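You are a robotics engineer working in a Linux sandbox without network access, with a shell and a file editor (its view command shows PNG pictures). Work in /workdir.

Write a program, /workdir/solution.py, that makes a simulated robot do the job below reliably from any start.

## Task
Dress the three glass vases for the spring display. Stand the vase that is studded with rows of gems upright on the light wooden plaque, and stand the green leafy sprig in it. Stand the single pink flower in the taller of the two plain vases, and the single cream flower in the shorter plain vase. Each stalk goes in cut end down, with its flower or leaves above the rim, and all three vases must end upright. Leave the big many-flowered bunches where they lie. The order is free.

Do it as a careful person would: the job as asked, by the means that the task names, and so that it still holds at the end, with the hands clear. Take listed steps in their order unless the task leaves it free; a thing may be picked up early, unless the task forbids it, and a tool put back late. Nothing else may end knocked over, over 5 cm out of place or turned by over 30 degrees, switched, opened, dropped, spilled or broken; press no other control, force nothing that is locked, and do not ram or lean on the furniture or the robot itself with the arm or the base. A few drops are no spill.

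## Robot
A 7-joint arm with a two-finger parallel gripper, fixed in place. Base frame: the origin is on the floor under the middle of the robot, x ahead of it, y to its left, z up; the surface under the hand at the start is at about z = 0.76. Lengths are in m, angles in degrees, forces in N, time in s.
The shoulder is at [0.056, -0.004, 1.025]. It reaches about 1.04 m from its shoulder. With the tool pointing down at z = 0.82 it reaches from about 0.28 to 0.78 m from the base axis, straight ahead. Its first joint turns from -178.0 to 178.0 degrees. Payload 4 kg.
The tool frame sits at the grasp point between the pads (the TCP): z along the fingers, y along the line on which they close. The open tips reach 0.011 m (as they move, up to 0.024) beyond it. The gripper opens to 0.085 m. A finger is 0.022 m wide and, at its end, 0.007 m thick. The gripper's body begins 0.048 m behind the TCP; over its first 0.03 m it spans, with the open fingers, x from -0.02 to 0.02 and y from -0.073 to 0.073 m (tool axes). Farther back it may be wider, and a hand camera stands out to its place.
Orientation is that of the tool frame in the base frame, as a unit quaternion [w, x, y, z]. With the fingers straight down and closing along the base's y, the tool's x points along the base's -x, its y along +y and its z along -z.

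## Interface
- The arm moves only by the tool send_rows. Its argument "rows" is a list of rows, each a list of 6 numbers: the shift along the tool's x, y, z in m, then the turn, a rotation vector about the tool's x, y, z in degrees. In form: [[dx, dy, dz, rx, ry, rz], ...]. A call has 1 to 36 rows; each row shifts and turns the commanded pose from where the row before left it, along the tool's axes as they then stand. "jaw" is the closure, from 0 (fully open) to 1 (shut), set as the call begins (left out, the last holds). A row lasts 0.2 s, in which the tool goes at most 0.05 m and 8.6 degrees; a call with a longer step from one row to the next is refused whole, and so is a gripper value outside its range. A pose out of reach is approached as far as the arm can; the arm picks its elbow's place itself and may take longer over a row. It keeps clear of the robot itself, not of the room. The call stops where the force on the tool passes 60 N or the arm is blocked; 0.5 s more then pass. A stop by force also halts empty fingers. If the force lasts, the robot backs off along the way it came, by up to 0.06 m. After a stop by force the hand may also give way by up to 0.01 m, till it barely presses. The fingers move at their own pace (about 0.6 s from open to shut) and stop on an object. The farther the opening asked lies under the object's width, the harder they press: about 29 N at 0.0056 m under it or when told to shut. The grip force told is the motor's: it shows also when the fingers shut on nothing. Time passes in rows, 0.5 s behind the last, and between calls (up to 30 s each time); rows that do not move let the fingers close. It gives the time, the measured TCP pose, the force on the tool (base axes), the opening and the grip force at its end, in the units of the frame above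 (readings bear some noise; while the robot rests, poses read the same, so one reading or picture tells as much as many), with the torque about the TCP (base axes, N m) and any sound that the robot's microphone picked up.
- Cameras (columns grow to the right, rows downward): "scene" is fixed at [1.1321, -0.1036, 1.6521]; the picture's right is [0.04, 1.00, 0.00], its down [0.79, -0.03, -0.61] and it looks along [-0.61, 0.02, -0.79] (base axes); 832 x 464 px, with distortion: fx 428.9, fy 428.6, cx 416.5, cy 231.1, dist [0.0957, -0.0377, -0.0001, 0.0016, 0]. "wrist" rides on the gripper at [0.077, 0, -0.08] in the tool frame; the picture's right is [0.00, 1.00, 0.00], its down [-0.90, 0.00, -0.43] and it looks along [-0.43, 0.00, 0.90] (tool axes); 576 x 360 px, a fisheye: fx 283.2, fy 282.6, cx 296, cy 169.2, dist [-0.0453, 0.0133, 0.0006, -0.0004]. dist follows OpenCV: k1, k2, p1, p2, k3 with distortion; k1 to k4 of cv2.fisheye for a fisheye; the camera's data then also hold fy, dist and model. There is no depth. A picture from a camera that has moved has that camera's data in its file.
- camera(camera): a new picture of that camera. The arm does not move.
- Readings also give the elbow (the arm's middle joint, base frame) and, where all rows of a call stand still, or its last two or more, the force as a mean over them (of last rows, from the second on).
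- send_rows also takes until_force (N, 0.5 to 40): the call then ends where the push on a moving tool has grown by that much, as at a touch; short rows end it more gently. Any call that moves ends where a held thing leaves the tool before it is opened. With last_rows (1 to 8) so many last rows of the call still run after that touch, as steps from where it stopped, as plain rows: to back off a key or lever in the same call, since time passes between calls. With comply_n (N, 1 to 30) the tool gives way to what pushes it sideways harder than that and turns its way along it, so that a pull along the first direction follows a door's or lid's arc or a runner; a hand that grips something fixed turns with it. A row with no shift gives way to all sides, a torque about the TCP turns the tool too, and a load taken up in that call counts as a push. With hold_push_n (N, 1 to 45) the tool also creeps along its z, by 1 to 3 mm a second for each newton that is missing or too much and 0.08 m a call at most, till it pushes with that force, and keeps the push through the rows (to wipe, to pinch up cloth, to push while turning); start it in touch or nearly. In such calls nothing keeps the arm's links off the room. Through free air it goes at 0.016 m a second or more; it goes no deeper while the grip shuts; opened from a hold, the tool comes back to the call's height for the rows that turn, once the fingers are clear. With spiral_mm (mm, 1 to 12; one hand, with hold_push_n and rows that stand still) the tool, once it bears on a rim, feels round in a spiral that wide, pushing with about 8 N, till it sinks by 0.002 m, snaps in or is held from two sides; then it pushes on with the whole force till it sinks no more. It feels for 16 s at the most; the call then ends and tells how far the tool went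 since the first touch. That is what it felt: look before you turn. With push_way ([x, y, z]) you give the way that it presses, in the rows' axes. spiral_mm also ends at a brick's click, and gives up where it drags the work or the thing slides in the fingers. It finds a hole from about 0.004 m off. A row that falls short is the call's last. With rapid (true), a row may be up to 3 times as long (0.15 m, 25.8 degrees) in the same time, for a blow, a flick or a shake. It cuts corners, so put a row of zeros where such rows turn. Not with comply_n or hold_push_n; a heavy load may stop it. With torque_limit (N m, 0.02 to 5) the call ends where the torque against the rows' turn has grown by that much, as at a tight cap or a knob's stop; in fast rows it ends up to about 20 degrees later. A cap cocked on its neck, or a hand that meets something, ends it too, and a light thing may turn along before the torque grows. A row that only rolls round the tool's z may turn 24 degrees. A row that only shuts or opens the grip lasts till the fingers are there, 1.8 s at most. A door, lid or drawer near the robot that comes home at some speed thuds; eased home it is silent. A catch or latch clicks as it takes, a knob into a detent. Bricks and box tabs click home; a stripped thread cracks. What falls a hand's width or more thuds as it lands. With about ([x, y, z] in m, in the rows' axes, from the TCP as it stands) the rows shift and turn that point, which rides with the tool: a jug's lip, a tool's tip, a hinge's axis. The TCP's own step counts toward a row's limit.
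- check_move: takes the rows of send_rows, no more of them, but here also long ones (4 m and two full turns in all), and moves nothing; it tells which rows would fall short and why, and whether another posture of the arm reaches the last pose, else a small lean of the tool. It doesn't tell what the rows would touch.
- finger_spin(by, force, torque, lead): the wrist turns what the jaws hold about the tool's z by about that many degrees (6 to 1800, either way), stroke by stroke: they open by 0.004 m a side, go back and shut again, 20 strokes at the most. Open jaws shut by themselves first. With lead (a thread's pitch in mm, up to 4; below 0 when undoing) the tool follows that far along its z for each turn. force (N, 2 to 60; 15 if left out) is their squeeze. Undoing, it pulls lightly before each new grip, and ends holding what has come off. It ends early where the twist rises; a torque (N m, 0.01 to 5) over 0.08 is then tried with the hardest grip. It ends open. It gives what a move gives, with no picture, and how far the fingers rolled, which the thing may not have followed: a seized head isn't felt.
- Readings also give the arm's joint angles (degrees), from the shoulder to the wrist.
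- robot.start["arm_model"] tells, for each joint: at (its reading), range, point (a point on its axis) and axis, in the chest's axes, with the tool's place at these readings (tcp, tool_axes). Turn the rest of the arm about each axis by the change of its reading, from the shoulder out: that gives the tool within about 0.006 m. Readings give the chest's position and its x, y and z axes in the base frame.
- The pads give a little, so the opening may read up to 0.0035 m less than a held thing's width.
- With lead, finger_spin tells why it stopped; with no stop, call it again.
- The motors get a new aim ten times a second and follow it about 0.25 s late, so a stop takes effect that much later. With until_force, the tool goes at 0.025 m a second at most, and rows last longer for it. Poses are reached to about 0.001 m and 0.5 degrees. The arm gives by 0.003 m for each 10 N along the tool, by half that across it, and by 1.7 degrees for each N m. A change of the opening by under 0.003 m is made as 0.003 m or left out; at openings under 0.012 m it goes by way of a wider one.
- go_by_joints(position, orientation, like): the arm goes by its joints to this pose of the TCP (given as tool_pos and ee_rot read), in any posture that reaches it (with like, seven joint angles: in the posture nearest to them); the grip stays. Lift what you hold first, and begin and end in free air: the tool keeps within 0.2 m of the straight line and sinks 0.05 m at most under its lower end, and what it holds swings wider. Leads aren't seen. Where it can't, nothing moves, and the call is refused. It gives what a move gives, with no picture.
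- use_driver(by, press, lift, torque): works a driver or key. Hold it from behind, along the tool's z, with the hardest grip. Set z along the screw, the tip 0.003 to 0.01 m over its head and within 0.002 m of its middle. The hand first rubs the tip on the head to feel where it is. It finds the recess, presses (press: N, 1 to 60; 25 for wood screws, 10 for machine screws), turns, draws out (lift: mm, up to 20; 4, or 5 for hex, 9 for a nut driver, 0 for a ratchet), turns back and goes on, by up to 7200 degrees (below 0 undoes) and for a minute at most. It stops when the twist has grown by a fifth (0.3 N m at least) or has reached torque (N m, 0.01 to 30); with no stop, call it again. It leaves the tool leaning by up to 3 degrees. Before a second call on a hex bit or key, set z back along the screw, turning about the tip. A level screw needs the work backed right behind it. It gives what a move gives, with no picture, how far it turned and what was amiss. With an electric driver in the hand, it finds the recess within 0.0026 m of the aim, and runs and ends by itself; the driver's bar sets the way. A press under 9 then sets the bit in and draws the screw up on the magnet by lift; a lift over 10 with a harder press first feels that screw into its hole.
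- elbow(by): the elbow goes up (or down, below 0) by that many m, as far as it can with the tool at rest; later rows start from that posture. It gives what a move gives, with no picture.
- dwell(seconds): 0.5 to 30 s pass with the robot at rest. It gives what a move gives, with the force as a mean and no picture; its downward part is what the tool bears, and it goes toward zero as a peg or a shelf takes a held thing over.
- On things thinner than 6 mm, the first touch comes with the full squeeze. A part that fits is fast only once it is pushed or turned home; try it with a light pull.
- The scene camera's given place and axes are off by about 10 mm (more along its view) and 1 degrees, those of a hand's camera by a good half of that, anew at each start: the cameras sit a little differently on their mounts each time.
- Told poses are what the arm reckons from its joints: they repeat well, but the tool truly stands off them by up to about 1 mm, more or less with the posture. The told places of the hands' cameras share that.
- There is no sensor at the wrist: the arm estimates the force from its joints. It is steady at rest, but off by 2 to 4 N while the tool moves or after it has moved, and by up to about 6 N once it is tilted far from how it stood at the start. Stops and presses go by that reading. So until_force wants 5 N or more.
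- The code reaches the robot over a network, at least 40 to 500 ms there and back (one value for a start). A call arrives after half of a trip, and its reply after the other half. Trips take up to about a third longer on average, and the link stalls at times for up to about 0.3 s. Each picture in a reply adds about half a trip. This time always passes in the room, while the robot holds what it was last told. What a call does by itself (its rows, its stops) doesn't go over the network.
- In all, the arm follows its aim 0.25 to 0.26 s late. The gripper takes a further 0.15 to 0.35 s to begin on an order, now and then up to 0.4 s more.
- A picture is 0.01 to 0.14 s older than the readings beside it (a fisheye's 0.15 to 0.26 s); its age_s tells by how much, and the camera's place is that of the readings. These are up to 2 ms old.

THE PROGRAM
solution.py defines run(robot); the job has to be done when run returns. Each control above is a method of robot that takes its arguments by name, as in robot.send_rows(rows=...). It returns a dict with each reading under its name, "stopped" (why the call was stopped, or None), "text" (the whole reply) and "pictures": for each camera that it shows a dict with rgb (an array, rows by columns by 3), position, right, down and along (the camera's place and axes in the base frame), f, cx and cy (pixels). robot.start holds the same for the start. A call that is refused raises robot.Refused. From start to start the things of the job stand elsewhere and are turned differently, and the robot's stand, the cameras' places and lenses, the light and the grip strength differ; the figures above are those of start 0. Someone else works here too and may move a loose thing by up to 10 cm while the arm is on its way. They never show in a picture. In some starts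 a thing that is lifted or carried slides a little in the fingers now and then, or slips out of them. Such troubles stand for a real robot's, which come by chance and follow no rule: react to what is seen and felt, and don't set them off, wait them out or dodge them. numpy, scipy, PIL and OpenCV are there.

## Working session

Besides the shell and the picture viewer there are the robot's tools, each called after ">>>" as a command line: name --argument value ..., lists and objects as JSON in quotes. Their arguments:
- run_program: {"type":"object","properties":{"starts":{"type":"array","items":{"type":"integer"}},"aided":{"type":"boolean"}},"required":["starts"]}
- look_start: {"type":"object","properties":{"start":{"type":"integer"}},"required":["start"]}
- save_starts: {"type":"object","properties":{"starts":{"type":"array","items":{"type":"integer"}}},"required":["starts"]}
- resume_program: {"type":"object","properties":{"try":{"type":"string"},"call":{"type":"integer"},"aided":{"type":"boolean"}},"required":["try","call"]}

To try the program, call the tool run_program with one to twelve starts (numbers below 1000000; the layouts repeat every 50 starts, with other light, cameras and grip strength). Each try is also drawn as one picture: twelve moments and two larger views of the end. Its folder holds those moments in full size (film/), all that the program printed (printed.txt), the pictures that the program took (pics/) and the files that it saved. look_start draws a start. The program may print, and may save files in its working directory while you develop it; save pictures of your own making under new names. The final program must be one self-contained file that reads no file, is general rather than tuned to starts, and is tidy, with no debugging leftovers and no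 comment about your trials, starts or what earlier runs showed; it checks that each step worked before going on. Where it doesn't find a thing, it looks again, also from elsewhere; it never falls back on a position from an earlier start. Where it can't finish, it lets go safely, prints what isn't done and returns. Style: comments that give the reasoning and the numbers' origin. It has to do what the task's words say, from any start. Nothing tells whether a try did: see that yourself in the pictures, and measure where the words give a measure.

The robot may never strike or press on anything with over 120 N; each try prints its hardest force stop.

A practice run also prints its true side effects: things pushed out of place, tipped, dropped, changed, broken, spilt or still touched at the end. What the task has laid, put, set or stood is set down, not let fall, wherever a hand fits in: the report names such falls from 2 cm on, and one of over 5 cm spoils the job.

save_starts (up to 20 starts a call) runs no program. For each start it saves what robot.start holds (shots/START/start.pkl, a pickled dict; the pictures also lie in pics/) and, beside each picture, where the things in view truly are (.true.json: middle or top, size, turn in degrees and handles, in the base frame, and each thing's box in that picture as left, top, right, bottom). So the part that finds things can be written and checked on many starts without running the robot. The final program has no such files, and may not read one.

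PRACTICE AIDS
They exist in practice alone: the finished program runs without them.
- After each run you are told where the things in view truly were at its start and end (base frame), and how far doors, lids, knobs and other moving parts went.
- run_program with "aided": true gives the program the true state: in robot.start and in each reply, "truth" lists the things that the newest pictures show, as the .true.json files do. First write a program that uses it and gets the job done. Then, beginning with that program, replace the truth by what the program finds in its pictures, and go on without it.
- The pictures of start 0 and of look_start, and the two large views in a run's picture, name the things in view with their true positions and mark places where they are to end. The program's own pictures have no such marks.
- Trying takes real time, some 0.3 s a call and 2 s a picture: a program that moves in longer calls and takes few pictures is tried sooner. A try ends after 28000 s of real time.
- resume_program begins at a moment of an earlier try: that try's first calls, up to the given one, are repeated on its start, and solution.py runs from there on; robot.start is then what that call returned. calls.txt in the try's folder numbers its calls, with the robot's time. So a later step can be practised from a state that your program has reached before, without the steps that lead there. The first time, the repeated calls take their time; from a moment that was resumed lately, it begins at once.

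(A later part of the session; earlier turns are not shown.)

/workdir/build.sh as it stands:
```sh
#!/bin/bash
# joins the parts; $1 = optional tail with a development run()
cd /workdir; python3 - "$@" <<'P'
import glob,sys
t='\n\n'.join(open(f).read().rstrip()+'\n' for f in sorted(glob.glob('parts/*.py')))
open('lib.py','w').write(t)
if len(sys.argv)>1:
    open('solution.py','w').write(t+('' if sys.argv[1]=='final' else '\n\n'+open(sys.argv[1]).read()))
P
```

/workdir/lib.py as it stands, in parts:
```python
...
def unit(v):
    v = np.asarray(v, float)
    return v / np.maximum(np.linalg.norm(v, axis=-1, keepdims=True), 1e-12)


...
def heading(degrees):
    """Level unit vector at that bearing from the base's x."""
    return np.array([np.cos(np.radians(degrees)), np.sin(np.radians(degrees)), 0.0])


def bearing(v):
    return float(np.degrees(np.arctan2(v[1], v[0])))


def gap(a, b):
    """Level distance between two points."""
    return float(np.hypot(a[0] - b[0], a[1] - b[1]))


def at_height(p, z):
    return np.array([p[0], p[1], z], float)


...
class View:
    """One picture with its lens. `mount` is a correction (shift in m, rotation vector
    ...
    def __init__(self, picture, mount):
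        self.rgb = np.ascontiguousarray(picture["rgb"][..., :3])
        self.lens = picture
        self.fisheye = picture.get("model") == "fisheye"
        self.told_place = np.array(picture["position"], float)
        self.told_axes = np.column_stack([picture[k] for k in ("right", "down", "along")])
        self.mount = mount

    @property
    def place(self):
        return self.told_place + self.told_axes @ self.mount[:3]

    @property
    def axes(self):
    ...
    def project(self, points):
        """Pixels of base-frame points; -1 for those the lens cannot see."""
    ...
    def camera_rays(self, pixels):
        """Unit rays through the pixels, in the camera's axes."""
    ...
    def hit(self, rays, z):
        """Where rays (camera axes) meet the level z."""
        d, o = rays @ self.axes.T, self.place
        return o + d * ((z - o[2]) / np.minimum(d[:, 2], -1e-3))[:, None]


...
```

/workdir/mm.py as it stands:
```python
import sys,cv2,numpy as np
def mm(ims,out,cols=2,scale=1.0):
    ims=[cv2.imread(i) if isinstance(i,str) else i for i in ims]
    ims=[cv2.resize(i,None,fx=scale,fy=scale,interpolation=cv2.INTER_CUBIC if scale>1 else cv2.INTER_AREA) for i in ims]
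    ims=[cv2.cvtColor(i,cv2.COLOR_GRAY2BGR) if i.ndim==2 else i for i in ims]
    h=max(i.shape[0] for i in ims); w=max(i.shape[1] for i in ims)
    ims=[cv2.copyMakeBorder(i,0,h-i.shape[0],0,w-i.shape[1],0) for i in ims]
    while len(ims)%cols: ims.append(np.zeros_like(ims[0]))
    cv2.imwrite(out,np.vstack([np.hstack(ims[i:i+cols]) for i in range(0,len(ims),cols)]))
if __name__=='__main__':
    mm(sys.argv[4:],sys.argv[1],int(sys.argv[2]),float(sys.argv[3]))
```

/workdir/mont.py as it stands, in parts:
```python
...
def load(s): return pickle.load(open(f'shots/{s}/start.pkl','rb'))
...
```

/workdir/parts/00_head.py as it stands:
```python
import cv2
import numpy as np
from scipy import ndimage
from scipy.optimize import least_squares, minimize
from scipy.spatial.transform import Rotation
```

>>> run_program --starts '[0,3,4,8,10,11,14,21,24,30,33]' --aided true

```text
start 0: the program ran to its end; ended at 38 s after 19 calls; force stops 0; side effects: none; picture: runs/006_start0/film.png
truly, at the start (base frame, m): jewelled vase middle [0.344, 0.109, 0.852], turned 21.0 degrees; wooden plaque middle [0.49, -0.026, 0.767], turned 70.0 degrees; magnolia stem middle [0.483, 0.293, 0.781], turned 88.0 degrees; magnolia stem middle [0.505, -0.353, 0.787], turned -163.0 degrees; tall vase top [0.842, -0.155, 0.777], turned 62.0 degrees; green sprig middle [0.3, -0.42, 0.781], turned -90.0 degrees; gem vase top [0.346, 0.108, 0.776], turned 21.0 degrees; tripod leg middle [0.587, -0.232, 0.786], turned to -0.0 degrees (shut 0.0, open 62.0); table tripod middle [0.614, -0.166, 0.827], turned 8.0 degrees; tripod leg middle [0.571, -0.109, 0.786], turned to -0.0 degrees (shut 0.0, open 62.0); tripod leg middle [0.686, -0.156, 0.786], turned to -0.0 degrees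 (shut 0.0, open 62.0); rhinestone pack middle [0.717, -0.48, 0.762], turned -101.0 degrees; border sticker pack middle [0.631, -0.609, 0.765], turned -126.0 degrees
truly, at the end (base frame, m): jewelled vase middle [0.344, 0.109, 0.852], turned 21.0 degrees; wooden plaque middle [0.49, -0.026, 0.767], turned 70.0 degrees; magnolia stem middle [0.483, 0.293, 0.781], turned 88.0 degrees; short vase top [0.859, -0.003, 0.777], turned 160.0 degrees; magnolia stem middle [0.505, -0.353, 0.787], turned -163.0 degrees; tall vase top [0.842, -0.155, 0.777], turned 62.0 degrees; green sprig middle [0.3, -0.42, 0.781], turned -90.0 degrees; gem vase top [0.346, 0.108, 0.776], turned 21.0 degrees
truly, parts that move: tripod leg turns from 0 (shut) to 62 (open) degrees: -0 at the start, -0 to -0 on the way, -0 at the end; tripod leg turns from 0 (shut) to 62 (open) degrees: -0 at the start, -0 to -0 on the way, -0 at the end; tripod leg turns from 0 (shut) to 62 (open) degrees: -0 at the start, -0 to -0 on the way, -0 at the end; tripod leg turns from 0 (shut) to 62 (open) degrees: -0 at the start, -0 to -0 on the way, -0 at the end; loaded glue stick slides from 0 (shut) to 95 (open) mm: 0 at the start, 0 to 0 on the way, 0 at the end

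start 3: the program ran to its end; ended at 39 s after 19 calls; force stops 0; side effects: none; picture: runs/006_start3/film.png
truly, at the start (base frame, m): jewelled vase middle [0.382, 0.07, 0.852], turned 150.0 degrees; wooden plaque middle [0.355, -0.132, 0.767], turned -120.0 degrees; magnolia stem middle [0.483, 0.293, 0.781], turned 88.0 degrees; short vase top [0.766, 0.229, 0.777], turned 153.0 degrees; magnolia stem middle [0.505, -0.353, 0.787], turned -163.0 degrees; tall vase top [0.815, -0.128, 0.777], turned -29.0 degrees; green sprig middle [0.386, -0.603, 0.781], turned 80.0 degrees; table tripod middle [0.614, -0.166, 0.827], turned 8.0 degrees; tripod leg middle [0.571, -0.109, 0.786], turned to -0.0 degrees (shut 0.0, open 62.0); tripod leg middle [0.587, -0.232, 0.786], turned to -0.0 degrees (shut 0.0, open 62.0); tripod leg middle [0.686, -0.156, 0.786], turned to -0.0 degrees (shut 0.0, open 62.0); tall vase middle [0.815, -0.128, 0.873], turned -29.0 degrees
truly, at the end (base frame, m): jewelled vase middle [0.382, 0.07, 0.852], turned 150.0 degrees; wooden plaque middle [0.355, -0.132, 0.767], turned -120.0 degrees; magnolia stem middle [0.483, 0.293, 0.781], turned 88.0 degrees; short vase top [0.766, 0.229, 0.777], turned 153.0 degrees; magnolia stem middle [0.505, -0.353, 0.787], turned -163.0 degrees; tall vase top [0.815, -0.128, 0.777], turned -29.0 degrees; green sprig middle [0.386, -0.603, 0.781], turned 80.0 degrees
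truly, parts that move: tripod leg turns from 0 (shut) to 62 (open) degrees: -0 at the start, -0 to -0 on the way, -0 at the end; tripod leg turns from 0 (shut) to 62 (open) degrees: -0 at the start, -0 to -0 on the way, -0 at the end; tripod leg turns from 0 (shut) to 62 (open) degrees: -0 at the start, -0 to -0 on the way, -0 at the end; loaded glue stick slides from 0 (shut) to 95 (open) mm: 0 at the start, 0 to 0 on the way, 0 at the end; tripod leg turns from 0 (shut) to 62 (open) degrees: -0 at the start, -0 to -0 on the way, -0 at the end

start 4: the program ran to its end; ended at 39 s after 19 calls; force stops 0; side effects: none; picture: runs/006_start4/film.png
truly, at the start (base frame, m): jewelled vase middle [0.206, 0.346, 0.852], turned 81.0 degrees; wooden plaque middle [0.508, 0.247, 0.767], turned 111.0 degrees; magnolia stem middle [0.17, 0.584, 0.781], turned 133.0 degrees; short vase top [0.433, 0.719, 0.777], turned 80.0 degrees; magnolia stem middle [0.642, 0.143, 0.787], turned -118.0 degrees; tall vase top [0.634, 0.575, 0.777], turned -149.0 degrees; green sprig middle [0.544, -0.05, 0.781], turned -45.0 degrees; gem vase top [0.209, 0.347, 0.776], turned 81.0 degrees
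truly, at the end (base frame, m): jewelled vase middle [0.206, 0.346, 0.852], turned 81.0 degrees; wooden plaque middle [0.508, 0.247, 0.767], turned 111.0 degrees; magnolia stem middle [0.17, 0.584, 0.781], turned 133.0 degrees; short vase top [0.433, 0.719, 0.777], turned 80.0 degrees; magnolia stem middle [0.642, 0.143, 0.787], turned -118.0 degrees; tall vase top [0.634, 0.575, 0.777], turned -149.0 degrees; green sprig middle [0.544, -0.05, 0.781], turned -45.0 degrees
truly, parts that move: tripod leg turns from 0 (shut) to 62 (open) degrees: -0 at the start, -0 to -0 on the way, -0 at the end; loaded glue stick slides from 0 (shut) to 95 (open) mm: 0 at the start, 0 to 0 on the way, 0 at the end

start 8: the program ran to its end; ended at 41 s after 19 calls; force stops 0; side effects: none; picture: runs/006_start8/film.png
truly, at the start (base frame, m): jewelled vase middle [0.26, 0.332, 0.852], turned 45.0 degrees; wooden plaque middle [0.505, 0.2, 0.767], turned -118.0 degrees; magnolia stem middle [0.24, 0.513, 0.781], turned 133.0 degrees; magnolia stem middle [0.713, 0.073, 0.787], turned -118.0 degrees; tall vase top [0.788, 0.43, 0.777], turned 111.0 degrees; green sprig middle [0.798, -0.2, 0.781], turned -55.0 degrees; medium vase middle [0.482, 0.521, 0.856], turned -134.0 degrees; tripod leg middle [0.586, 0.292, 0.786], turned to -0.0 degrees (shut 0.0, open 62.0); table tripod middle [0.658, 0.282, 0.827], turned 53.0 degrees; tripod leg middle [0.701, 0.339, 0.786], turned to -0.0 degrees (shut 0.0, open 62.0); tripod leg middle [0.685, 0.216, 0.786], turned to -0.0 degrees (shut 0.0, open 62.0); tall vase middle [0.788, 0.43, 0.873], turned 111.0 degrees
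truly, at the end (base frame, m): jewelled vase middle [0.26, 0.332, 0.852], turned 45.0 degrees; wooden plaque middle [0.505, 0.2, 0.767], turned -118.0 degrees; magnolia stem middle [0.24, 0.513, 0.781], turned 133.0 degrees; short vase top [0.482, 0.521, 0.777], turned -134.0 degrees; magnolia stem middle [0.713, 0.073, 0.787], turned -118.0 degrees; tall vase top [0.788, 0.43, 0.777], turned 111.0 degrees; green sprig middle [0.798, -0.2, 0.781], turned -55.0 degrees
truly, parts that move: tripod leg turns from 0 (shut) to 62 (open) degrees: -0 at the start, -0 to -0 on the way, -0 at the end; tripod leg turns from 0 (shut) to 62 (open) degrees: -0 at the start, -0 to -0 on the way, -0 at the end; tripod leg turns from 0 (shut) to 62 (open) degrees: -0 at the start, -0 to -0 on the way, -0 at the end; tripod leg turns from 0 (shut) to 62 (open) degrees: -0 at the start, -0 to -0 on the way, -0 at the end; loaded glue stick slides from 0 (shut) to 95 (open) mm: 0 at the start, 0 to 0 on the way, 0 at the end

start 10: the program ran to its end; ended at 36 s after 19 calls; force stops 0; side effects: none; picture: runs/006_start10/film.png
truly, at the start (base frame, m): jewelled vase middle [0.273, 0.276, 0.852], turned -131.0 degrees; wooden plaque middle [0.535, 0.211, 0.767], turned 6.0 degrees; magnolia stem middle [0.276, 0.548, 0.781], turned 133.0 degrees; short vase top [0.572, 0.698, 0.777], turned -91.0 degrees; magnolia stem middle [0.748, 0.108, 0.787], turned -118.0 degrees; green sprig middle [0.651, -0.085, 0.781], turned -45.0 degrees; gem vase top [0.27, 0.276, 0.776], turned -131.0 degrees; tall vase middle [0.639, 0.409, 0.873], turned -54.0 degrees; tripod leg middle [0.622, 0.327, 0.786], turned to -0.0 degrees (shut 0.0, open 62.0);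 table tripod middle [0.693, 0.317, 0.827], turned 53.0 degrees; tripod leg middle [0.721, 0.251, 0.786], turned to -0.0 degrees (shut 0.0, open 62.0); tripod leg middle [0.737, 0.374, 0.786], turned to -0.0 degrees (shut 0.0, open 62.0)
truly, at the end (base frame, m): jewelled vase middle [0.273, 0.276, 0.852], turned -131.0 degrees; wooden plaque middle [0.535, 0.211, 0.767], turned 6.0 degrees; magnolia stem middle [0.276, 0.548, 0.781], turned 133.0 degrees; magnolia stem middle [0.748, 0.108, 0.787], turned -118.0 degrees; tall vase top [0.639, 0.409, 0.777], turned -54.0 degrees; green sprig middle [0.651, -0.085, 0.781], turned -45.0 degrees; gem vase top [0.27, 0.276, 0.776], turned -131.0 degrees
truly, parts that move: tripod leg turns from 0 (shut) to 62 (open) degrees: -0 at the start, -0 to -0 on the way, -0 at the end; tripod leg turns from 0 (shut) to 62 (open) degrees: -0 at the start, -0 to -0 on the way, -0 at the end; tripod leg turns from 0 (shut) to 62 (open) degrees: -0 at the start, -0 to -0 on the way, -0 at the end

start 11: the program ran to its end; ended at 38 s after 19 calls; force stops 0; side effects: none; picture: runs/006_start11/film.png
truly, at the start (base frame, m): jewelled vase middle [0.34, -0.075, 0.852], turned -9.0 degrees; wooden plaque middle [0.408, -0.269, 0.767], turned 166.0 degrees; magnolia stem middle [0.483, 0.193, 0.781], turned 88.0 degrees; magnolia stem middle [0.505, -0.453, 0.787], turned -163.0 degrees; green sprig middle [0.338, -0.699, 0.781], turned -83.0 degrees; tall vase middle [0.675, -0.068, 0.873], turned -51.0 degrees; tripod leg middle [0.571, -0.209, 0.786], turned to -0.0 degrees (shut 0.0, open 62.0); table tripod middle [0.614, -0.266, 0.827], turned 8.0 degrees; tripod leg middle [0.686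, -0.256, 0.786], turned to -0.0 degrees (shut 0.0, open 62.0); polishing cloth middle [0.628, 0.333, 0.761], its own corners [[0.521, 0.43, 0.761], [0.529, 0.233, 0.761], [0.728, 0.24, 0.761], [0.72, 0.437, 0.761]], 100% lying open; tripod leg middle [0.587, -0.332, 0.786], turned to -0.0 degrees (shut 0.0, open 62.0)
truly, at the end (base frame, m): jewelled vase middle [0.34, -0.075, 0.852], turned -9.0 degrees; wooden plaque middle [0.408, -0.269, 0.767], turned 166.0 degrees; magnolia stem middle [0.483, 0.193, 0.781], turned 88.0 degrees; short vase top [0.909, -0.098, 0.777], turned 88.0 degrees; magnolia stem middle [0.505, -0.453, 0.787], turned -163.0 degrees; tall vase top [0.675, -0.068, 0.777], turned -51.0 degrees; green sprig middle [0.338, -0.699, 0.781], turned -83.0 degrees
truly, parts that move: tripod leg turns from 0 (shut) to 62 (open) degrees: -0 at the start, -0 to -0 on the way, -0 at the end; tripod leg turns from 0 (shut) to 62 (open) degrees: -0 at the start, -0 to -0 on the way, -0 at the end; tripod leg turns from 0 (shut) to 62 (open) degrees: -0 at the start, -0 to -0 on the way, -0 at the end; tripod leg turns from 0 (shut) to 62 (open) degrees: -0 at the start, -0 to -0 on the way, -0 at the end; loaded glue stick slides from 0 (shut) to 95 (open) mm: 0 at the start, 0 to 0 on the way, 0 at the end

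start 14: the program ran to its end; ended at 44 s after 19 calls; force stops 0; side effects: none; picture: runs/006_start14/film.png
truly, at the start (base frame, m): jewelled vase middle [0.389, 0.091, 0.852], turned -14.0 degrees; wooden plaque middle [0.42, -0.099, 0.767], turned 83.0 degrees; magnolia stem middle [0.483, 0.243, 0.781], turned 88.0 degrees; magnolia stem middle [0.505, -0.403, 0.787], turned -163.0 degrees; tall vase top [0.821, -0.15, 0.777], turned 31.0 degrees; green sprig middle [0.3, -0.47, 0.781], turned -90.0 degrees; medium vase middle [0.74, 0.139, 0.856], turned -46.0 degrees; polishing cloth middle [0.628, 0.383, 0.761], its own corners [[0.521, 0.48, 0.761], [0.529, 0.282, 0.761], [0.728, 0.29, 0.761], [0.72, 0.487, 0.761]], 100% lying open
truly, at the end (base frame, m): jewelled vase middle [0.389, 0.091, 0.852], turned -14.0 degrees; wooden plaque middle [0.42, -0.099, 0.767], turned 83.0 degrees; magnolia stem middle [0.483, 0.243, 0.781], turned 88.0 degrees; short vase top [0.74, 0.139, 0.777], turned -46.0 degrees; magnolia stem middle [0.505, -0.403, 0.787], turned -163.0 degrees; tall vase top [0.821, -0.15, 0.777], turned 31.0 degrees; green sprig middle [0.3, -0.47, 0.781], turned -90.0 degrees
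truly, parts that move: tripod leg turns from 0 (shut) to 62 (open) degrees: -0 at the start, -0 to -0 on the way, -0 at the end; loaded glue stick slides from 0 (shut) to 95 (open) mm: 0 at the start, 0 to 0 on the way, 0 at the end

start 21: the program ran to its end; ended at 40 s after 19 calls; force stops 0; side effects: none; picture: runs/006_start21/film.png
truly, at the start (base frame, m): jewelled vase middle [0.366, 0.257, 0.852], turned -63.0 degrees; wooden plaque middle [0.484, 0.142, 0.767], turned 10.0 degrees; magnolia stem middle [0.276, 0.549, 0.781], turned 134.0 degrees; short vase top [0.568, 0.714, 0.777], turned -109.0 degrees; magnolia stem middle [0.748, 0.108, 0.787], turned -118.0 degrees; tall vase top [0.608, 0.538, 0.777], turned 155.0 degrees; green sprig middle [0.805, -0.186, 0.781], turned -69.0 degrees; gem vase top [0.365, 0.255, 0.776], turned -63.0 degrees; tripod leg middle [0.622, 0.327, 0.786], turned to -0.0 degrees (shut 0.0, open 62.0); table tripod middle [0.693, 0.318, 0.827], turned 53.0 degrees; tall vase middle [0.608, 0.538, 0.873], turned 155.0 degrees; tripod leg middle [0.721, 0.251, 0.786], turned to -0.0 degrees (shut 0.0, open 62.0); tripod leg middle [0.737, 0.375, 0.786], turned to -0.0 degrees (shut 0.0, open 62.0)
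truly, at the end (base frame, m): jewelled vase middle [0.366, 0.257, 0.852], turned -63.0 degrees; wooden plaque middle [0.484, 0.142, 0.767], turned 10.0 degrees; magnolia stem middle [0.276, 0.549, 0.781], turned 134.0 degrees; magnolia stem middle [0.748, 0.108, 0.787], turned -118.0 degrees; tall vase top [0.608, 0.538, 0.777], turned 155.0 degrees; green sprig middle [0.805, -0.186, 0.781], turned -69.0 degrees
truly, parts that move: tripod leg turns from 0 (shut) to 62 (open) degrees: -0 at the start, -0 to -0 on the way, -0 at the end; tripod leg turns from 0 (shut) to 62 (open) degrees: -0 at the start, -0 to -0 on the way, -0 at the end; tripod leg turns from 0 (shut) to 62 (open) degrees: -0 at the start, -0 to -0 on the way, -0 at the end

start 24: the program ran to its end; ended at 33 s after 19 calls; force stops 0; side effects: none; picture: runs/006_start24/film.png
truly, at the start (base frame, m): jewelled vase middle [0.351, -0.048, 0.852], turned 134.0 degrees; wooden plaque middle [0.31, -0.241, 0.767], turned -175.0 degrees; magnolia stem middle [0.619, -0.064, 0.781], turned 43.0 degrees; magnolia stem middle [0.178, -0.536, 0.787], turned 152.0 degrees; tall vase top [0.538, -0.459, 0.777], turned 7.0 degrees; green sprig middle [-0.014, -0.438, 0.781], turned -135.0 degrees; gem vase top [0.351, -0.045, 0.776], turned 134.0 degrees; table tripod middle [0.388, -0.481, 0.827], turned -37.0 degrees; tripod leg middle [0.397, -0.41, 0.786], turned to -0.0 degrees (shut 0.0, open 62.0); tripod leg middle [0.322, -0.508, 0.786], turned to -0.0 degrees (shut 0.0, open 62.0); tall vase middle [0.538, -0.459, 0.873], turned 7.0 degrees; tripod leg middle [0.445, -0.525, 0.786], turned to -0.0 degrees (shut 0.0, open 62.0)
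truly, at the end (base frame, m): jewelled vase middle [0.351, -0.048, 0.852], turned 134.0 degrees; wooden plaque middle [0.31, -0.241, 0.767], turned -175.0 degrees; magnolia stem middle [0.619, -0.064, 0.781], turned 43.0 degrees; short vase top [0.694, -0.546, 0.777], turned 2.0 degrees; magnolia stem middle [0.178, -0.536, 0.787], turned 152.0 degrees; tall vase top [0.538, -0.459, 0.777], turned 7.0 degrees; green sprig middle [-0.014, -0.438, 0.781], turned -135.0 degrees; border sticker pack middle [0.087, -0.806, 0.765], turned -171.0 degrees
truly, parts that move: tripod leg turns from 0 (shut) to 62 (open) degrees: -0 at the start, -0 to -0 on the way, -0 at the end; tripod leg turns from 0 (shut) to 62 (open) degrees: -0 at the start, -0 to -0 on the way, -0 at the end; tripod leg turns from 0 (shut) to 62 (open) degrees: -0 at the start, -0 to -0 on the way, -0 at the end; tripod leg turns from 0 (shut) to 62 (open) degrees: -0 at the start, -0 to -0 on the way, -0 at the end; loaded glue stick slides from 0 (shut) to 95 (open) mm: 0 at the start, 0 to 0 on the way, 0 at the end

start 30: the program ran to its end; ended at 43 s after 19 calls; force stops 0; side effects: none; picture: runs/006_start30/film.png
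truly, at the start (base frame, m): jewelled vase middle [0.449, -0.011, 0.852], turned 101.0 degrees; wooden plaque middle [0.483, -0.218, 0.767], turned 109.0 degrees; magnolia stem middle [0.483, 0.193, 0.781], turned 88.0 degrees; magnolia stem middle [0.505, -0.453, 0.787], turned -163.0 degrees; tall vase top [0.892, -0.119, 0.777], turned 15.0 degrees; green sprig middle [0.3, -0.52, 0.781], turned -90.0 degrees; gem vase top [0.451, -0.009, 0.776], turned 101.0 degrees; tripod leg middle [0.571, -0.209, 0.786], turned to -0.0 degrees (shut 0.0, open 62.0); table tripod middle [0.614, -0.266, 0.827], turned 8.0 degrees; tripod leg middle [0.686, -0.256, 0.786], turned to -0.0 degrees (shut 0.0, open 62.0); tripod leg middle [0.587, -0.332, 0.786], turned to -0.0 degrees (shut 0.0, open 62.0); medium vase middle [0.756, 0.112, 0.856], turned -90.0 degrees
truly, at the end (base frame, m): jewelled vase middle [0.449, -0.011, 0.852], turned 101.0 degrees; wooden plaque middle [0.483, -0.218, 0.767], turned 109.0 degrees; magnolia stem middle [0.483, 0.193, 0.781], turned 88.0 degrees; short vase top [0.756, 0.112, 0.777], turned -90.0 degrees; magnolia stem middle [0.505, -0.453, 0.787], turned -163.0 degrees; tall vase top [0.892, -0.119, 0.777], turned 15.0 degrees; green sprig middle [0.3, -0.52, 0.781], turned -90.0 degrees
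truly, parts that move: tripod leg turns from 0 (shut) to 62 (open) degrees: -0 at the start, -0 to -0 on the way, -0 at the end; tripod leg turns from 0 (shut) to 62 (open) degrees: -0 at the start, -0 to -0 on the way, -0 at the end; tripod leg turns from 0 (shut) to 62 (open) degrees: -0 at the start, -0 to -0 on the way, -0 at the end; tripod leg turns from 0 (shut) to 62 (open) degrees: -0 at the start, -0 to -0 on the way, -0 at the end; loaded glue stick slides from 0 (shut) to 95 (open) mm: 0 at the start, 0 to 0 on the way, 0 at the end

start 33: the program ran to its end; ended at 41 s after 19 calls; force stops 0; side effects: none; picture: runs/006_start33/film.png
truly, at the start (base frame, m): jewelled vase middle [0.304, 0.264, 0.852], turned -17.0 degrees; wooden plaque middle [0.369, 0.056, 0.767], turned -149.0 degrees; magnolia stem middle [0.483, 0.493, 0.781], turned 88.0 degrees; magnolia stem middle [0.505, -0.153, 0.787], turned -163.0 degrees; green sprig middle [0.3, -0.22, 0.781], turned -90.0 degrees; gem vase top [0.305, 0.262, 0.776], turned -17.0 degrees; table tripod middle [0.614, 0.034, 0.827], turned 8.0 degrees; tripod leg middle [0.571, 0.091, 0.786], turned to -0.0 degrees (shut 0.0, open 62.0); tripod leg middle [0.587, -0.032, 0.786], turned to -0.0 degrees (shut 0.0, open 62.0); medium vase middle [0.678, 0.148, 0.856], turned 154.0 degrees; tripod leg middle [0.686, 0.044, 0.786], turned to -0.0 degrees (shut 0.0, open 62.0); tall vase middle [0.859, 0.175, 0.873], turned -157.0 degrees
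truly, at the end (base frame, m): jewelled vase middle [0.304, 0.264, 0.852], turned -17.0 degrees; wooden plaque middle [0.369, 0.056, 0.767], turned -149.0 degrees; magnolia stem middle [0.483, 0.493, 0.781], turned 88.0 degrees; short vase top [0.678, 0.148, 0.777], turned 154.0 degrees; magnolia stem middle [0.505, -0.153, 0.787], turned -163.0 degrees; tall vase top [0.859, 0.175, 0.777], turned -157.0 degrees; green sprig middle [0.3, -0.22, 0.781], turned -90.0 degrees; pink magnolia bush middle [0.753, -0.574, 0.799], turned -90.0 degrees; border sticker pack middle [0.631, -0.409, 0.765], turned -126.0 degrees; border sticker pack middle [0.648, -0.428, 0.763], turned -116.0 degrees
truly, parts that move: tripod leg turns from 0 (shut) to 62 (open) degrees: -0 at the start, -0 to -0 on the way, -0 at the end; tripod leg turns from 0 (shut) to 62 (open) degrees: -0 at the start, -0 to -0 on the way, -0 at the end; tripod leg turns from 0 (shut) to 62 (open) degrees: -0 at the start, -0 to -0 on the way, -0 at the end; tripod leg turns from 0 (shut) to 62 (open) degrees: -0 at the start, -0 to -0 on the way, -0 at the end
```

```bash
cd /workdir; cat >> parts/20_cam.py <<'E'

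    def sample(self, image, points):
        """An image of this view read off at base-frame points (a 2-D array of them)."""
        px = self.project(points).astype(np.float32)
        return cv2.remap(image, px[..., 0], px[..., 1], cv2.INTER_LINEAR)

    def sees(self, points):
        """Whether points lie in the picture and are not behind the robot."""
        return self.sample(self.clear, points) > 254

    def hide(self, points):
        """Mark the outline of these points as blocked by the robot."""
        px = self.project(points)
        px = px[(px != -1).any(1)]
        if len(px) > 2:
            cv2.fillConvexPoly(self.clear, cv2.convexHull(np.clip(px, -4000, 4000).astype(np.int32)), 0)


class Grid:
    """Square raster over the table; rows run along x, columns along y."""

    def __init__(self, centre, half, step):
        self.step, self.n = step, 2 * int(round(half / step)) + 1
        self.corner = np.asarray(centre, float)[:2] - step * (self.n // 2)

    def place(self, cells, z):
        xy = self.corner + self.step * np.asarray(cells, float)
        return np.concatenate([xy, np.broadcast_to(z, xy.shape[:-1])[..., None]], -1)

    def cells(self, points):
        return (np.asarray(points)[..., :2] - self.corner) / self.step

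    def level(self, z):
        return self.place(np.stack(np.indices((self.n, self.n)), -1), z)


def matches(first, second, grid, reach):
    """Cells that show the same spot in two top-down pictures, by patch correlation."""
    (a, a_ok, corners), (b, b_ok, _) = first, second
    half, found = 10, []
    far = half + reach
    for i, j in corners:
        if min(i, j) < far or max(i, j) >= grid.n - far or not b_ok[i, j]:
            continue
        score = cv2.matchTemplate(b[i - far:i + far + 1, j - far:j + far + 1],
                                  a[i - half:i + half + 1, j - half:j + half + 1], cv2.TM_CCOEFF_NORMED)
        u, v = np.unravel_index(score.argmax(), score.shape)
        if score[u, v] < 0.75 or min(u, v) == 0 or max(u, v) == 2 * reach:
            continue
        fine = [0.5 * (lo - hi) / min(lo + hi - 2 * score[u, v], -1e-6) for lo, hi in
                ((score[u - 1, v], score[u + 1, v]), (score[u, v - 1], score[u, v + 1]))]
        found.append([i, j, i + u - reach + fine[0], j + v - reach + fine[1]])
    return np.array(found).reshape(-1, 2, 2)


def calibrate(views, centre):
    """Correct both cameras' mounts in place, so that the flat pattern on the table falls
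    on the same spots from all views. The hand's known moves fix the frame. Returns the
    number of spots that agree, for the wrist and for the scene camera."""
    grid = Grid(centre, 0.75, 0.0025)
    level = grid.level(TABLE)
    mounts = [next(v.mount for v in views if v.fisheye == kind) for kind in (True, False)]
    spread = np.array([0.006] * 3 + [0.011] * 3 + [0.012] * 3 + [0.018] * 3)   # the told errors
    agree = [0, 0]
    for wrist_reach, scene_reach in ((10, 26), (4, 8), (3, 3)):
        flats = []
        for view in views:
            grey = np.log(view.sample(cv2.cvtColor(view.rgb, cv2.COLOR_RGB2GRAY), level) + np.float32(25))
            grey = cv2.GaussianBlur(grey, (0, 0), 0.8)
            steep = unit(view.place - level)[..., 2] > 0.55
            ok = cv2.erode((view.sees(level) & steep).astype(np.uint8), np.ones((23, 23), np.uint8))
            corners = cv2.goodFeaturesToTrack(grey, 160, 0.02, 12, mask=ok, blockSize=9)
            flats.append((grey, ok, [] if corners is None else corners[:, 0, ::-1].astype(int)))
        pairs = []
        for a, b in itertools.combinations(range(len(views)), 2):
            if not (views[a].fisheye or views[b].fisheye):
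                continue
            reach = wrist_reach if views[a].fisheye and views[b].fisheye else scene_reach
            cells = matches(flats[a], flats[b], grid, reach)
            if len(cells):
                pairs.append([(views[k], views[k].camera_rays(views[k].project(grid.place(cells[:, n], TABLE))))
                              for n, k in enumerate((a, b))])
        if not pairs:
            break

        def misses(x):
            mounts[0][:], mounts[1][:] = x[:6], x[6:]
            return [(va.hit(ra, TABLE) - vb.hit(rb, TABLE))[:, :2] for (va, ra), (vb, rb) in pairs]

        x = np.concatenate(mounts)
        for scale in (0.02, 0.006, 0.002, 0.001):   # ever stricter: raised things and the floor drop out
            if scale <= scene_reach * grid.step:
                x = least_squares(lambda x: np.append(np.vstack(misses(x)), 0.001 * x / spread), x,
                                  loss="cauchy", f_scale=scale, x_scale=spread, max_nfev=12).x
        agree = [0, 0]
        for ((va, _), (vb, _)), miss in zip(pairs, misses(x)):
            agree[not (va.fisheye and vb.fisheye)] += int((np.linalg.norm(miss, axis=1) < 0.002).sum())
    return agree
E
python3 - <<'E'
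s=open('/workdir/parts/20_cam.py').read()
s=s.replace('''        self.mount = mount

''','''        self.mount = mount
        rows, columns = np.indices(self.rgb.shape[:2])
        self.clear = np.full(rows.shape, 255, np.uint8)
        if self.fisheye:                               # its picture goes black 60 degrees off the axis
            self.clear[np.hypot(columns - picture["cx"], rows - picture["cy"]) > 0.98 * picture["f"]] = 0

''',1)
open('/workdir/parts/20_cam.py','w').write(s)
s=open('/workdir/parts/00_head.py').read()
s='import itertools\n\n'+s+'''TABLE = 0.76            # height of the table top (the robot's data)
'''
open('/workdir/parts/00_head.py','w').write(s)
E
cat > parts/45_body.py <<'E'
def box(xs, ys, zs):
    """Points over a box: enough of them that its outline stays true through a fisheye."""
    return np.array(list(itertools.product(*(np.linspace(*ends, 4) for ends in (xs, ys, zs)))))


def finger_boxes(width):
    """Pads and links as the wrist camera sees them (tool axes), with 3 mm to spare."""
    tip, y = 0.027 - 0.013 * (width / 0.085) ** 2, width / 2
    parts = [box((-0.014, 0.014), (y - 0.004, y + 0.016), (tip - 0.045, tip)),
             box((-0.022, 0.022), (y - 0.004, y + 0.036), (tip - 0.06, tip - 0.036)),
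             box((-0.022, 0.022), (0.3 * y, y + 0.036), (-0.06, tip - 0.056))]
    return parts + [part * [1, -1, 1] for part in parts]
E
cat > dv.py <<'E'
from lib import *
import pickle,glob,json,time
from mm import mm
def rpose(r):
    w,x,y,z=r['ee_rot']; return np.array(r['tool_pos']),Rotation.from_quat([x,y,z,w]).as_matrix()
def survey(path,cal=True):
    log=pickle.load(open(path+'/log.pkl','rb')); mw,ms=np.zeros(6),np.zeros(6); views=[]; truth={}
    for c,r,x in log:
        for t in x['truth']:
            n=t['name']
            if n=='magnolia stem': n='pink' if t['size'][0]<0.097 else 'cream'
            if n=='medium vase': n='short vase'
            truth.setdefault(n,t)
        if c=='start': continue
        v=View(x['pictures'][c],mw if c=='wrist' else ms); p,R=rpose(r)
        if c=='wrist':
            for b in finger_boxes(r['gripper_width']): v.hide(p+b@R.T)
        views.append(v)
    sv=[v for v in views if not v.fisheye][0]; centre=sv.hit(np.array([[0,0,1.]]),TABLE)[0]; centre=0.55*heading(bearing(centre))
    if cal:
        import os
        if os.path.exists(path+'/mount.npy'): m=np.load(path+'/mount.npy'); mw[:]=m[:6]; ms[:]=m[6:]
    return views,truth,centre
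RUNS=['runs/005_start2']+sorted(glob.glob('runs/006_*'),key=lambda p:int(p.split('start')[1]))
E
./build.sh; cat > t1.py <<'E'
from dv import *
for path in RUNS:
    views,truth,centre=survey(path,False); t=time.time()
    n=calibrate(views,centre); m=np.r_[[v for v in views if v.fisheye][0].mount,[v for v in views if not v.fisheye][0].mount]
    np.save(path+'/mount.npy',m)
    print(path,n,np.round(m[:3]*1e3,1),np.round(np.degrees(m[3:6]),2),np.round(m[6:9]*1e3,1),np.round(np.degrees(m[9:]),2),round(time.time()-t,1))
views,truth,centre=survey(RUNS[0])
ims=[]
for v in [v for v in views if v.fisheye][1::2]:
    im=v.rgb[:,:,::-1].copy(); c,_=cv2.findContours(v.clear,cv2.RETR_LIST,1); cv2.drawContours(im,c,-1,(0,255,0),1); ims.append(im)
mm(ims,'v/a.png',2,1.2)
E
python3 t1.py
```

```text
runs/005_start2 [357, 308] [ 1.3  3.  -5.5] [ 0.03 -0.37  0.43] [-5.7  0.8  4.6] [ 0.56  0.07 -0.38] 3.2
runs/006_start0 [385, 433] [11.2 -0.9 -3.2] [ 0.55 -0.18 -0.23] [13.   2.2 -5.6] [ 1.1  -0.13  1.02] 3.0
runs/006_start3 [372, 460] [  4.1   1.  -12.5] [-0.66 -0.4   0.36] [ 2.8 -6.3  6.3] [-0.25 -1.04  0.43] 3.2
runs/006_start4 [420, 383] [-3.   2.3 -1.1] [ 0.64  0.44 -0.29] [ 3.3 -3.3  5.7] [ 0.08 -0.82 -0.74] 3.0
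runs/006_start8 [335, 362] [3.8 4.3 2. ] [ 0.13 -0.32  0.1 ] [ 8.9  1.5 -3.7] [0.47 0.16 1.27] 3.0
runs/006_start10 [362, 376] [ 7.2 -3.4 -8.8] [0.24 0.05 0.06] [  2.9 -14.3 -21.1] [-0.6  -0.34 -0.65] 3.1
runs/006_start11 [376, 342] [ 3.3 -1.4  1.6] [0.02 0.15 0.59] [-11.   -8.2   4.6] [-0.44 -0.16  0.13] 3.3
runs/006_start14 [413, 462] [-2.2 -2.5 -0.7] [ 0.57 -0.33  0.49] [  4.4   5.5 -22.2] [0.5  0.06 0.36] 3.2
runs/006_start21 [322, 369] [-2.3  2.4 -1.7] [-0.42  0.08  0.3 ] [ 5.2  5.2 10.1] [ 1.13  1.19 -0.63] 3.1
runs/006_start24 [512, 608] [ -1.9  -3.1 -12. ] [-0.62 -0.45 -0.42] [ 2.8  5.  13.7] [-0.36 -0.08 -0.05] 3.2
runs/006_start30 [331, 382] [9.  1.6 4.9] [-0.81  0.66 -0.46] [-5.6  6.6  1.4] [ 0.31  0.42 -0.41] 2.9
runs/006_start33 [364, 310] [2.6 1.6 4.3] [-0.48 -0.46  0.02] [ 1.1  5.9 -8.2] [-0.03  0.26  0.33] 2.9
```

View /workdir/v/a.png

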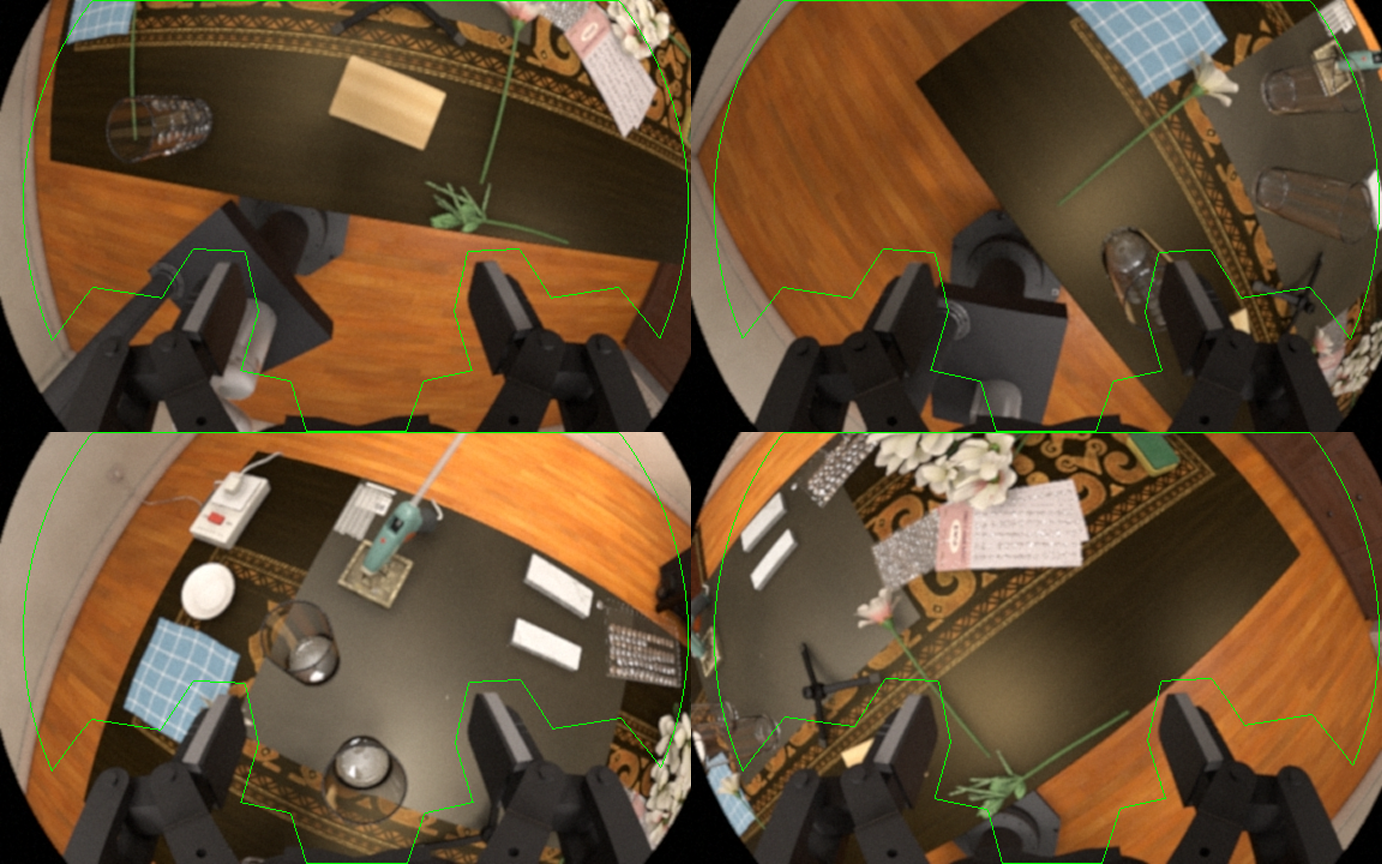

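```bash
cd /workdir; cat > parts/30_vases.py <<'E'
# ---------------------------------------------------------------- finding the vases

@dataclass
class Vase:
    rim: np.ndarray         # middle of the rim
    score: float            # how clearly the rim showed, 0 to 1
    stem: object = None     # the stem that stands in it


def line_field(view):
    """Thin lines in a picture, light or dark (clear glass shows either way): per pixel
    their strength, capped at 1, times cos and sin of twice the angle of their normal."""
    if "lines" not in view.cache:
        grey = np.log(view.rgb.astype(np.float32) + 30)
        yy, xx, xy = (ndimage.gaussian_filter(grey, (1.2, 1.2, 0), order=(*o, 0)) for o in ((2, 0), (0, 2), (1, 1)))
        field = (np.sign(xx + yy) * np.stack([xx - yy, 2 * xy])).mean(3).transpose(1, 2, 0)
        size = np.linalg.norm(field, axis=2, keepdims=True)
        grain = np.percentile(size[view.clear > 0], 30)
        field = field / np.sqrt(size**2 + (4 * grain)**2)
        view.cache["lines"] = np.ascontiguousarray(field * (view.clear[..., None] > 0), np.float32)
    return view.cache["lines"]


def rim_support(view, rims, n=48):
    """For rims with these middles: the mean of the line field along them, and the share in view."""
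    angles = np.arange(n) * 2 * np.pi / n
    ring = RIM_RADIUS * np.column_stack([np.cos(angles), np.sin(angles), np.zeros(n)])
    px = view.project(rims[:, None] + ring).astype(np.float32)
    along = unit(np.roll(px, -1, 1) - np.roll(px, 1, 1))
    field = cv2.remap(line_field(view), px[..., 0], px[..., 1], cv2.INTER_LINEAR)
    seen = cv2.remap(view.clear, px[..., 0], px[..., 1], cv2.INTER_LINEAR) > 254
    fit = field[..., 0] * (along[..., 1]**2 - along[..., 0]**2) - field[..., 1] * 2 * along[..., 0] * along[..., 1]
    steep = np.clip(4 * (unit(view.place - rims)[:, 2] - 0.3), 0, 1)     # seen edge-on, a rim tells little
    return steep * (fit * seen).mean(1), steep * seen.mean(1)


def rim_score(views, rims):
    support, share = np.sum([rim_support(view, rims) for view in views], 0)
    return support / (share + 0.15 * len(views))    # a glimpse in one view of many counts for less


def rim_votes(views, grid, z):
    """rim_score for a whole raster at one height, roughly, as a convolution."""
    level = grid.level(z)
    k = int(RIM_RADIUS / grid.step) + 3
    i, j = np.mgrid[-k:k + 1, -k:k + 1] * grid.step
    ring = np.exp(-0.5 * ((np.hypot(i, j) - RIM_RADIUS) / (0.5 * grid.step))**2)
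    ring /= ring.sum()
    total, share = np.zeros(level.shape[:2], complex), np.zeros(level.shape[:2])
    for view in views:
        px = view.project(level).astype(np.float32)
        field = cv2.remap(line_field(view), px[..., 0], px[..., 1], cv2.INTER_LINEAR)
        field = field[..., 0] + 1j * field[..., 1]
        normal = np.sqrt(field)
        on_table = [d[..., 0] * normal.real + d[..., 1] * normal.imag for d in np.gradient(px, axis=(0, 1))]
        weight = np.clip(4 * (unit(view.place - level)[..., 2] - 0.3), 0, 1)
        total += weight * np.abs(field) * np.exp(2j * np.arctan2(on_table[1], on_table[0]))
        share += weight * (cv2.remap(view.clear, px[..., 0], px[..., 1], cv2.INTER_LINEAR) > 254)
    twice = 2 * np.arctan2(j, i)
    votes = cv2.filter2D(total.real.copy(), -1, ring * np.cos(twice)) + cv2.filter2D(total.imag.copy(), -1, ring * np.sin(twice))
    return votes / (cv2.filter2D(share, -1, ring) + 0.15 * len(views))


def fit_rim(views, rim, rise):
    """The best rim near this one; its height may change by up to about `rise`."""
    for step in (0.002, 0.001, 0.0005):
        lifts = np.arange(-4, 5) * rise / 6 * step / 0.002 if rise else [0]
        trials = rim + np.array(list(itertools.product(np.arange(-3, 4) * step, np.arange(-3, 4) * step, lifts)))
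        scores = rim_score(views, trials)
        rim = trials[scores.argmax()]
    return Vase(rim, float(scores.max()))


def find_vases(views, centre, half, heights, count):
    """The clearest rims within `half` of the centre, best first. Only at its true height
    does a rim fall on one circle from all views, which sets it off from the table's pattern."""
    grid = Grid(centre, half + RIM_RADIUS, 0.0025)
    votes = np.array([rim_votes(views, grid, z) for z in heights])
    best, level = votes.max(0), grid.level(0.0)
    rise = 0.012 if len(heights) > 1 else 0
    vases = []
    for _ in range(count):
        i, j = np.unravel_index(best.argmax(), best.shape)
        vases.append(fit_rim(views, at_height(level[i, j], heights[votes[:, i, j].argmax()]), rise))
        best[np.linalg.norm(level - level[i, j], axis=2) < 2 * RIM_RADIUS] = -1
    return sorted(vases, key=lambda vase: -vase.score)
E
python3 - <<'E'
s=open('/workdir/parts/20_cam.py').read()
s=s.replace("        self.mount = mount\n","        self.mount = mount\n        self.cache = {}\n",1)
open('/workdir/parts/20_cam.py','w').write(s)
s=open('/workdir/parts/00_head.py').read()
s=s.replace("import itertools\n","import itertools\nfrom dataclasses import dataclass\n")
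s+="RIM_RADIUS = 0.0405     # to the middle of the glass: the vases measure 0.084 across\n"
open('/workdir/parts/00_head.py','w').write(s)
E
./build.sh; cat > t2.py <<'E'
from dv import *
H={'jewelled vase':0.945,'tall vase':0.986,'short vase':0.951}
for path in RUNS:
    views,truth,centre=survey(path); t=time.time()
    vs=find_vases(views,centre,0.5,TABLE+np.arange(0.17,0.245,0.008),5)
    out=[]
    for v in vs:
        s='%.2f'%v.score
        for n in H:
            p=truth[n].get('centre',truth[n].get('top'))
            if gap(p,v.rim)<0.03: s+=' %s %s'%(n[:4],np.round((v.rim-at_height(p,H[n]))*1e3).astype(int))
        out.append(s)
    print(path[9:],' | '.join(out),round(time.time()-t,1))
E
python3 t2.py
```

```text
start2 0.50 jewe [-5  2 -2] | 0.48 shor [-3 -1 -2] | 0.48 tall [-2  1 -3] | 0.33 | 0.28 3.6
start0 0.52 tall [-1  0 -4] | 0.52 shor [-1 -1 -4] | 0.45 | 0.45 jewe [ 1 -3 -1] | 0.26 3.4
start3 0.53 shor [ 0 -1 -3] | 0.50 tall [-1 -1 -2] | 0.48 jewe [-1  3 -2] | 0.44 | 0.33 3.4
start4 0.52 shor [ 0 -1 -2] | 0.49 jewe [ 3  1 -2] | 0.47 tall [ 0  0 -2] | 0.37 | 0.26 3.3
start8 0.58 shor [ 2  0 -3] | 0.55 tall [ 0  0 -3] | 0.50 jewe [ 4  0 -3] | 0.26 | 0.25 3.3
start10 0.54 shor [-1  1 -3] | 0.48 jewe [-3  2  0] | 0.46 tall [-1  0 -2] | 0.33 | 0.25 3.3
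start11 0.61 shor [-2 -1 -3] | 0.48 tall [-1 -1 -2] | 0.47 jewe [ 2 -3 -2] | 0.41 | 0.31 3.5
start14 0.53 tall [ 0  0 -2] | 0.47 shor [ 0 -1 -2] | 0.41 | 0.39 jewe [ 0 -2 -3] | 0.33 3.5
start21 0.58 jewe [-2 -1  0] | 0.54 shor [-1  0  0] | 0.47 tall [-1 -1 -1] | 0.26 | 0.21 3.7
start24 0.58 jewe [ 0  2 -1] | 0.50 shor [-1 -3 -6] | 0.46 tall [-2 -2 -4] | 0.43 | 0.34 3.5
start30 0.59 shor [ 2 -3 -3] | 0.55 tall [ 1 -2 -3] | 0.40 jewe [ 2  0 -1] | 0.29 | 0.23 3.4
start33 0.53 jewe [ 0 -4  0] | 0.42 tall [-2  0 -4] | 0.36 | 0.33 shor [-2  0 -1] | 0.27 3.3
```

```bash
cd /workdir; cat > t3.py <<'E'
from dv import *
ims=[]
ang=np.linspace(0,2*np.pi,24); ring=np.c_[np.cos(ang),np.sin(ang),0*ang]*RIM_RADIUS
for path,idx in (('runs/006_start0',2),('runs/006_start3',3),('runs/006_start33',2),('runs/006_start33',3),('runs/006_start14',3),('runs/006_start14',0)):
    views,truth,centre=survey(path)
    v=find_vases(views,centre,0.5,TABLE+np.arange(0.17,0.245,0.008),5)[idx]
    sup=[rim_support(w,v.rim[None]) for w in views]
    print(np.round(v.rim,3),[(round(float(a[0]),2),round(float(b[0]),2)) for a,b in sup])
    for k in np.argsort([-b[0] for a,b in sup])[:7]:
        w=views[k]; c=w.project(v.rim-[0,0,0.05]).astype(int).clip(0,800); im=cv2.copyMakeBorder(w.rgb[:,:,::-1],50,500,50,500,0)[c[1]:c[1]+100,c[0]:c[0]+100]
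        im=cv2.resize(im,None,fx=2,fy=2,interpolation=cv2.INTER_CUBIC)
        for u in (w.project(v.rim+ring)-c+50.25)*2: cv2.circle(im,tuple(u.astype(int).tolist()),0,(0,255,0),-1)
        ims.append(im)
mm(ims,'v/a.png',7)
E
python3 t3.py
```

```text
[0.889 0.315 1.   ] [(0.0, 0.0), (0.97, 1.0), (0.0, 0.0), (0.0, 0.0), (0.0, 0.0), (0.97, 1.0), (0.16, 1.0), (0.37, 1.0), (0.0, 0.0), (0.0, 0.0)]
[0.798 0.337 1.014] [(0.0, 0.0), (0.92, 1.0), (0.0, 0.0), (0.0, 0.0), (0.0, 0.0), (0.92, 1.0), (0.13, 1.0), (0.47, 1.0), (0.0, 0.0), (0.0, 0.0)]
[0.604 0.581 1.012] [(0.0, 0.0), (0.9, 1.0), (0.0, 0.0), (0.0, 0.0), (0.0, 0.0), (0.91, 1.0), (0.22, 1.0), (-0.03, 1.0), (0.0, 0.0), (0.0, 0.0)]
[0.676 0.148 0.95 ] [(0.37, 0.74), (0.41, 1.0), (0.0, 0.0), (0.0, 0.0), (0.53, 0.83), (0.01, 1.0), (0.4, 0.85), (0.0, 0.0), (0.19, 0.25), (0.39, 0.9)]
[0.389 0.089 0.942] [(0.0, 0.0), (0.35, 1.0), (0.61, 1.0), (0.67, 1.0), (0.37, 0.56), (0.36, 1.0), (0.0, 0.0), (0.0, 0.0), (0.0, 0.0), (0.0, 0.0)]
[ 0.821 -0.15   0.984] [(0.0, 0.0), (0.86, 1.0), (0.0, 0.0), (0.0, 0.0), (0.0, 0.0), (0.87, 1.0), (0.16, 0.27), (0.19, 0.25), (0.19, 0.27), (0.05, 0.07)]
```

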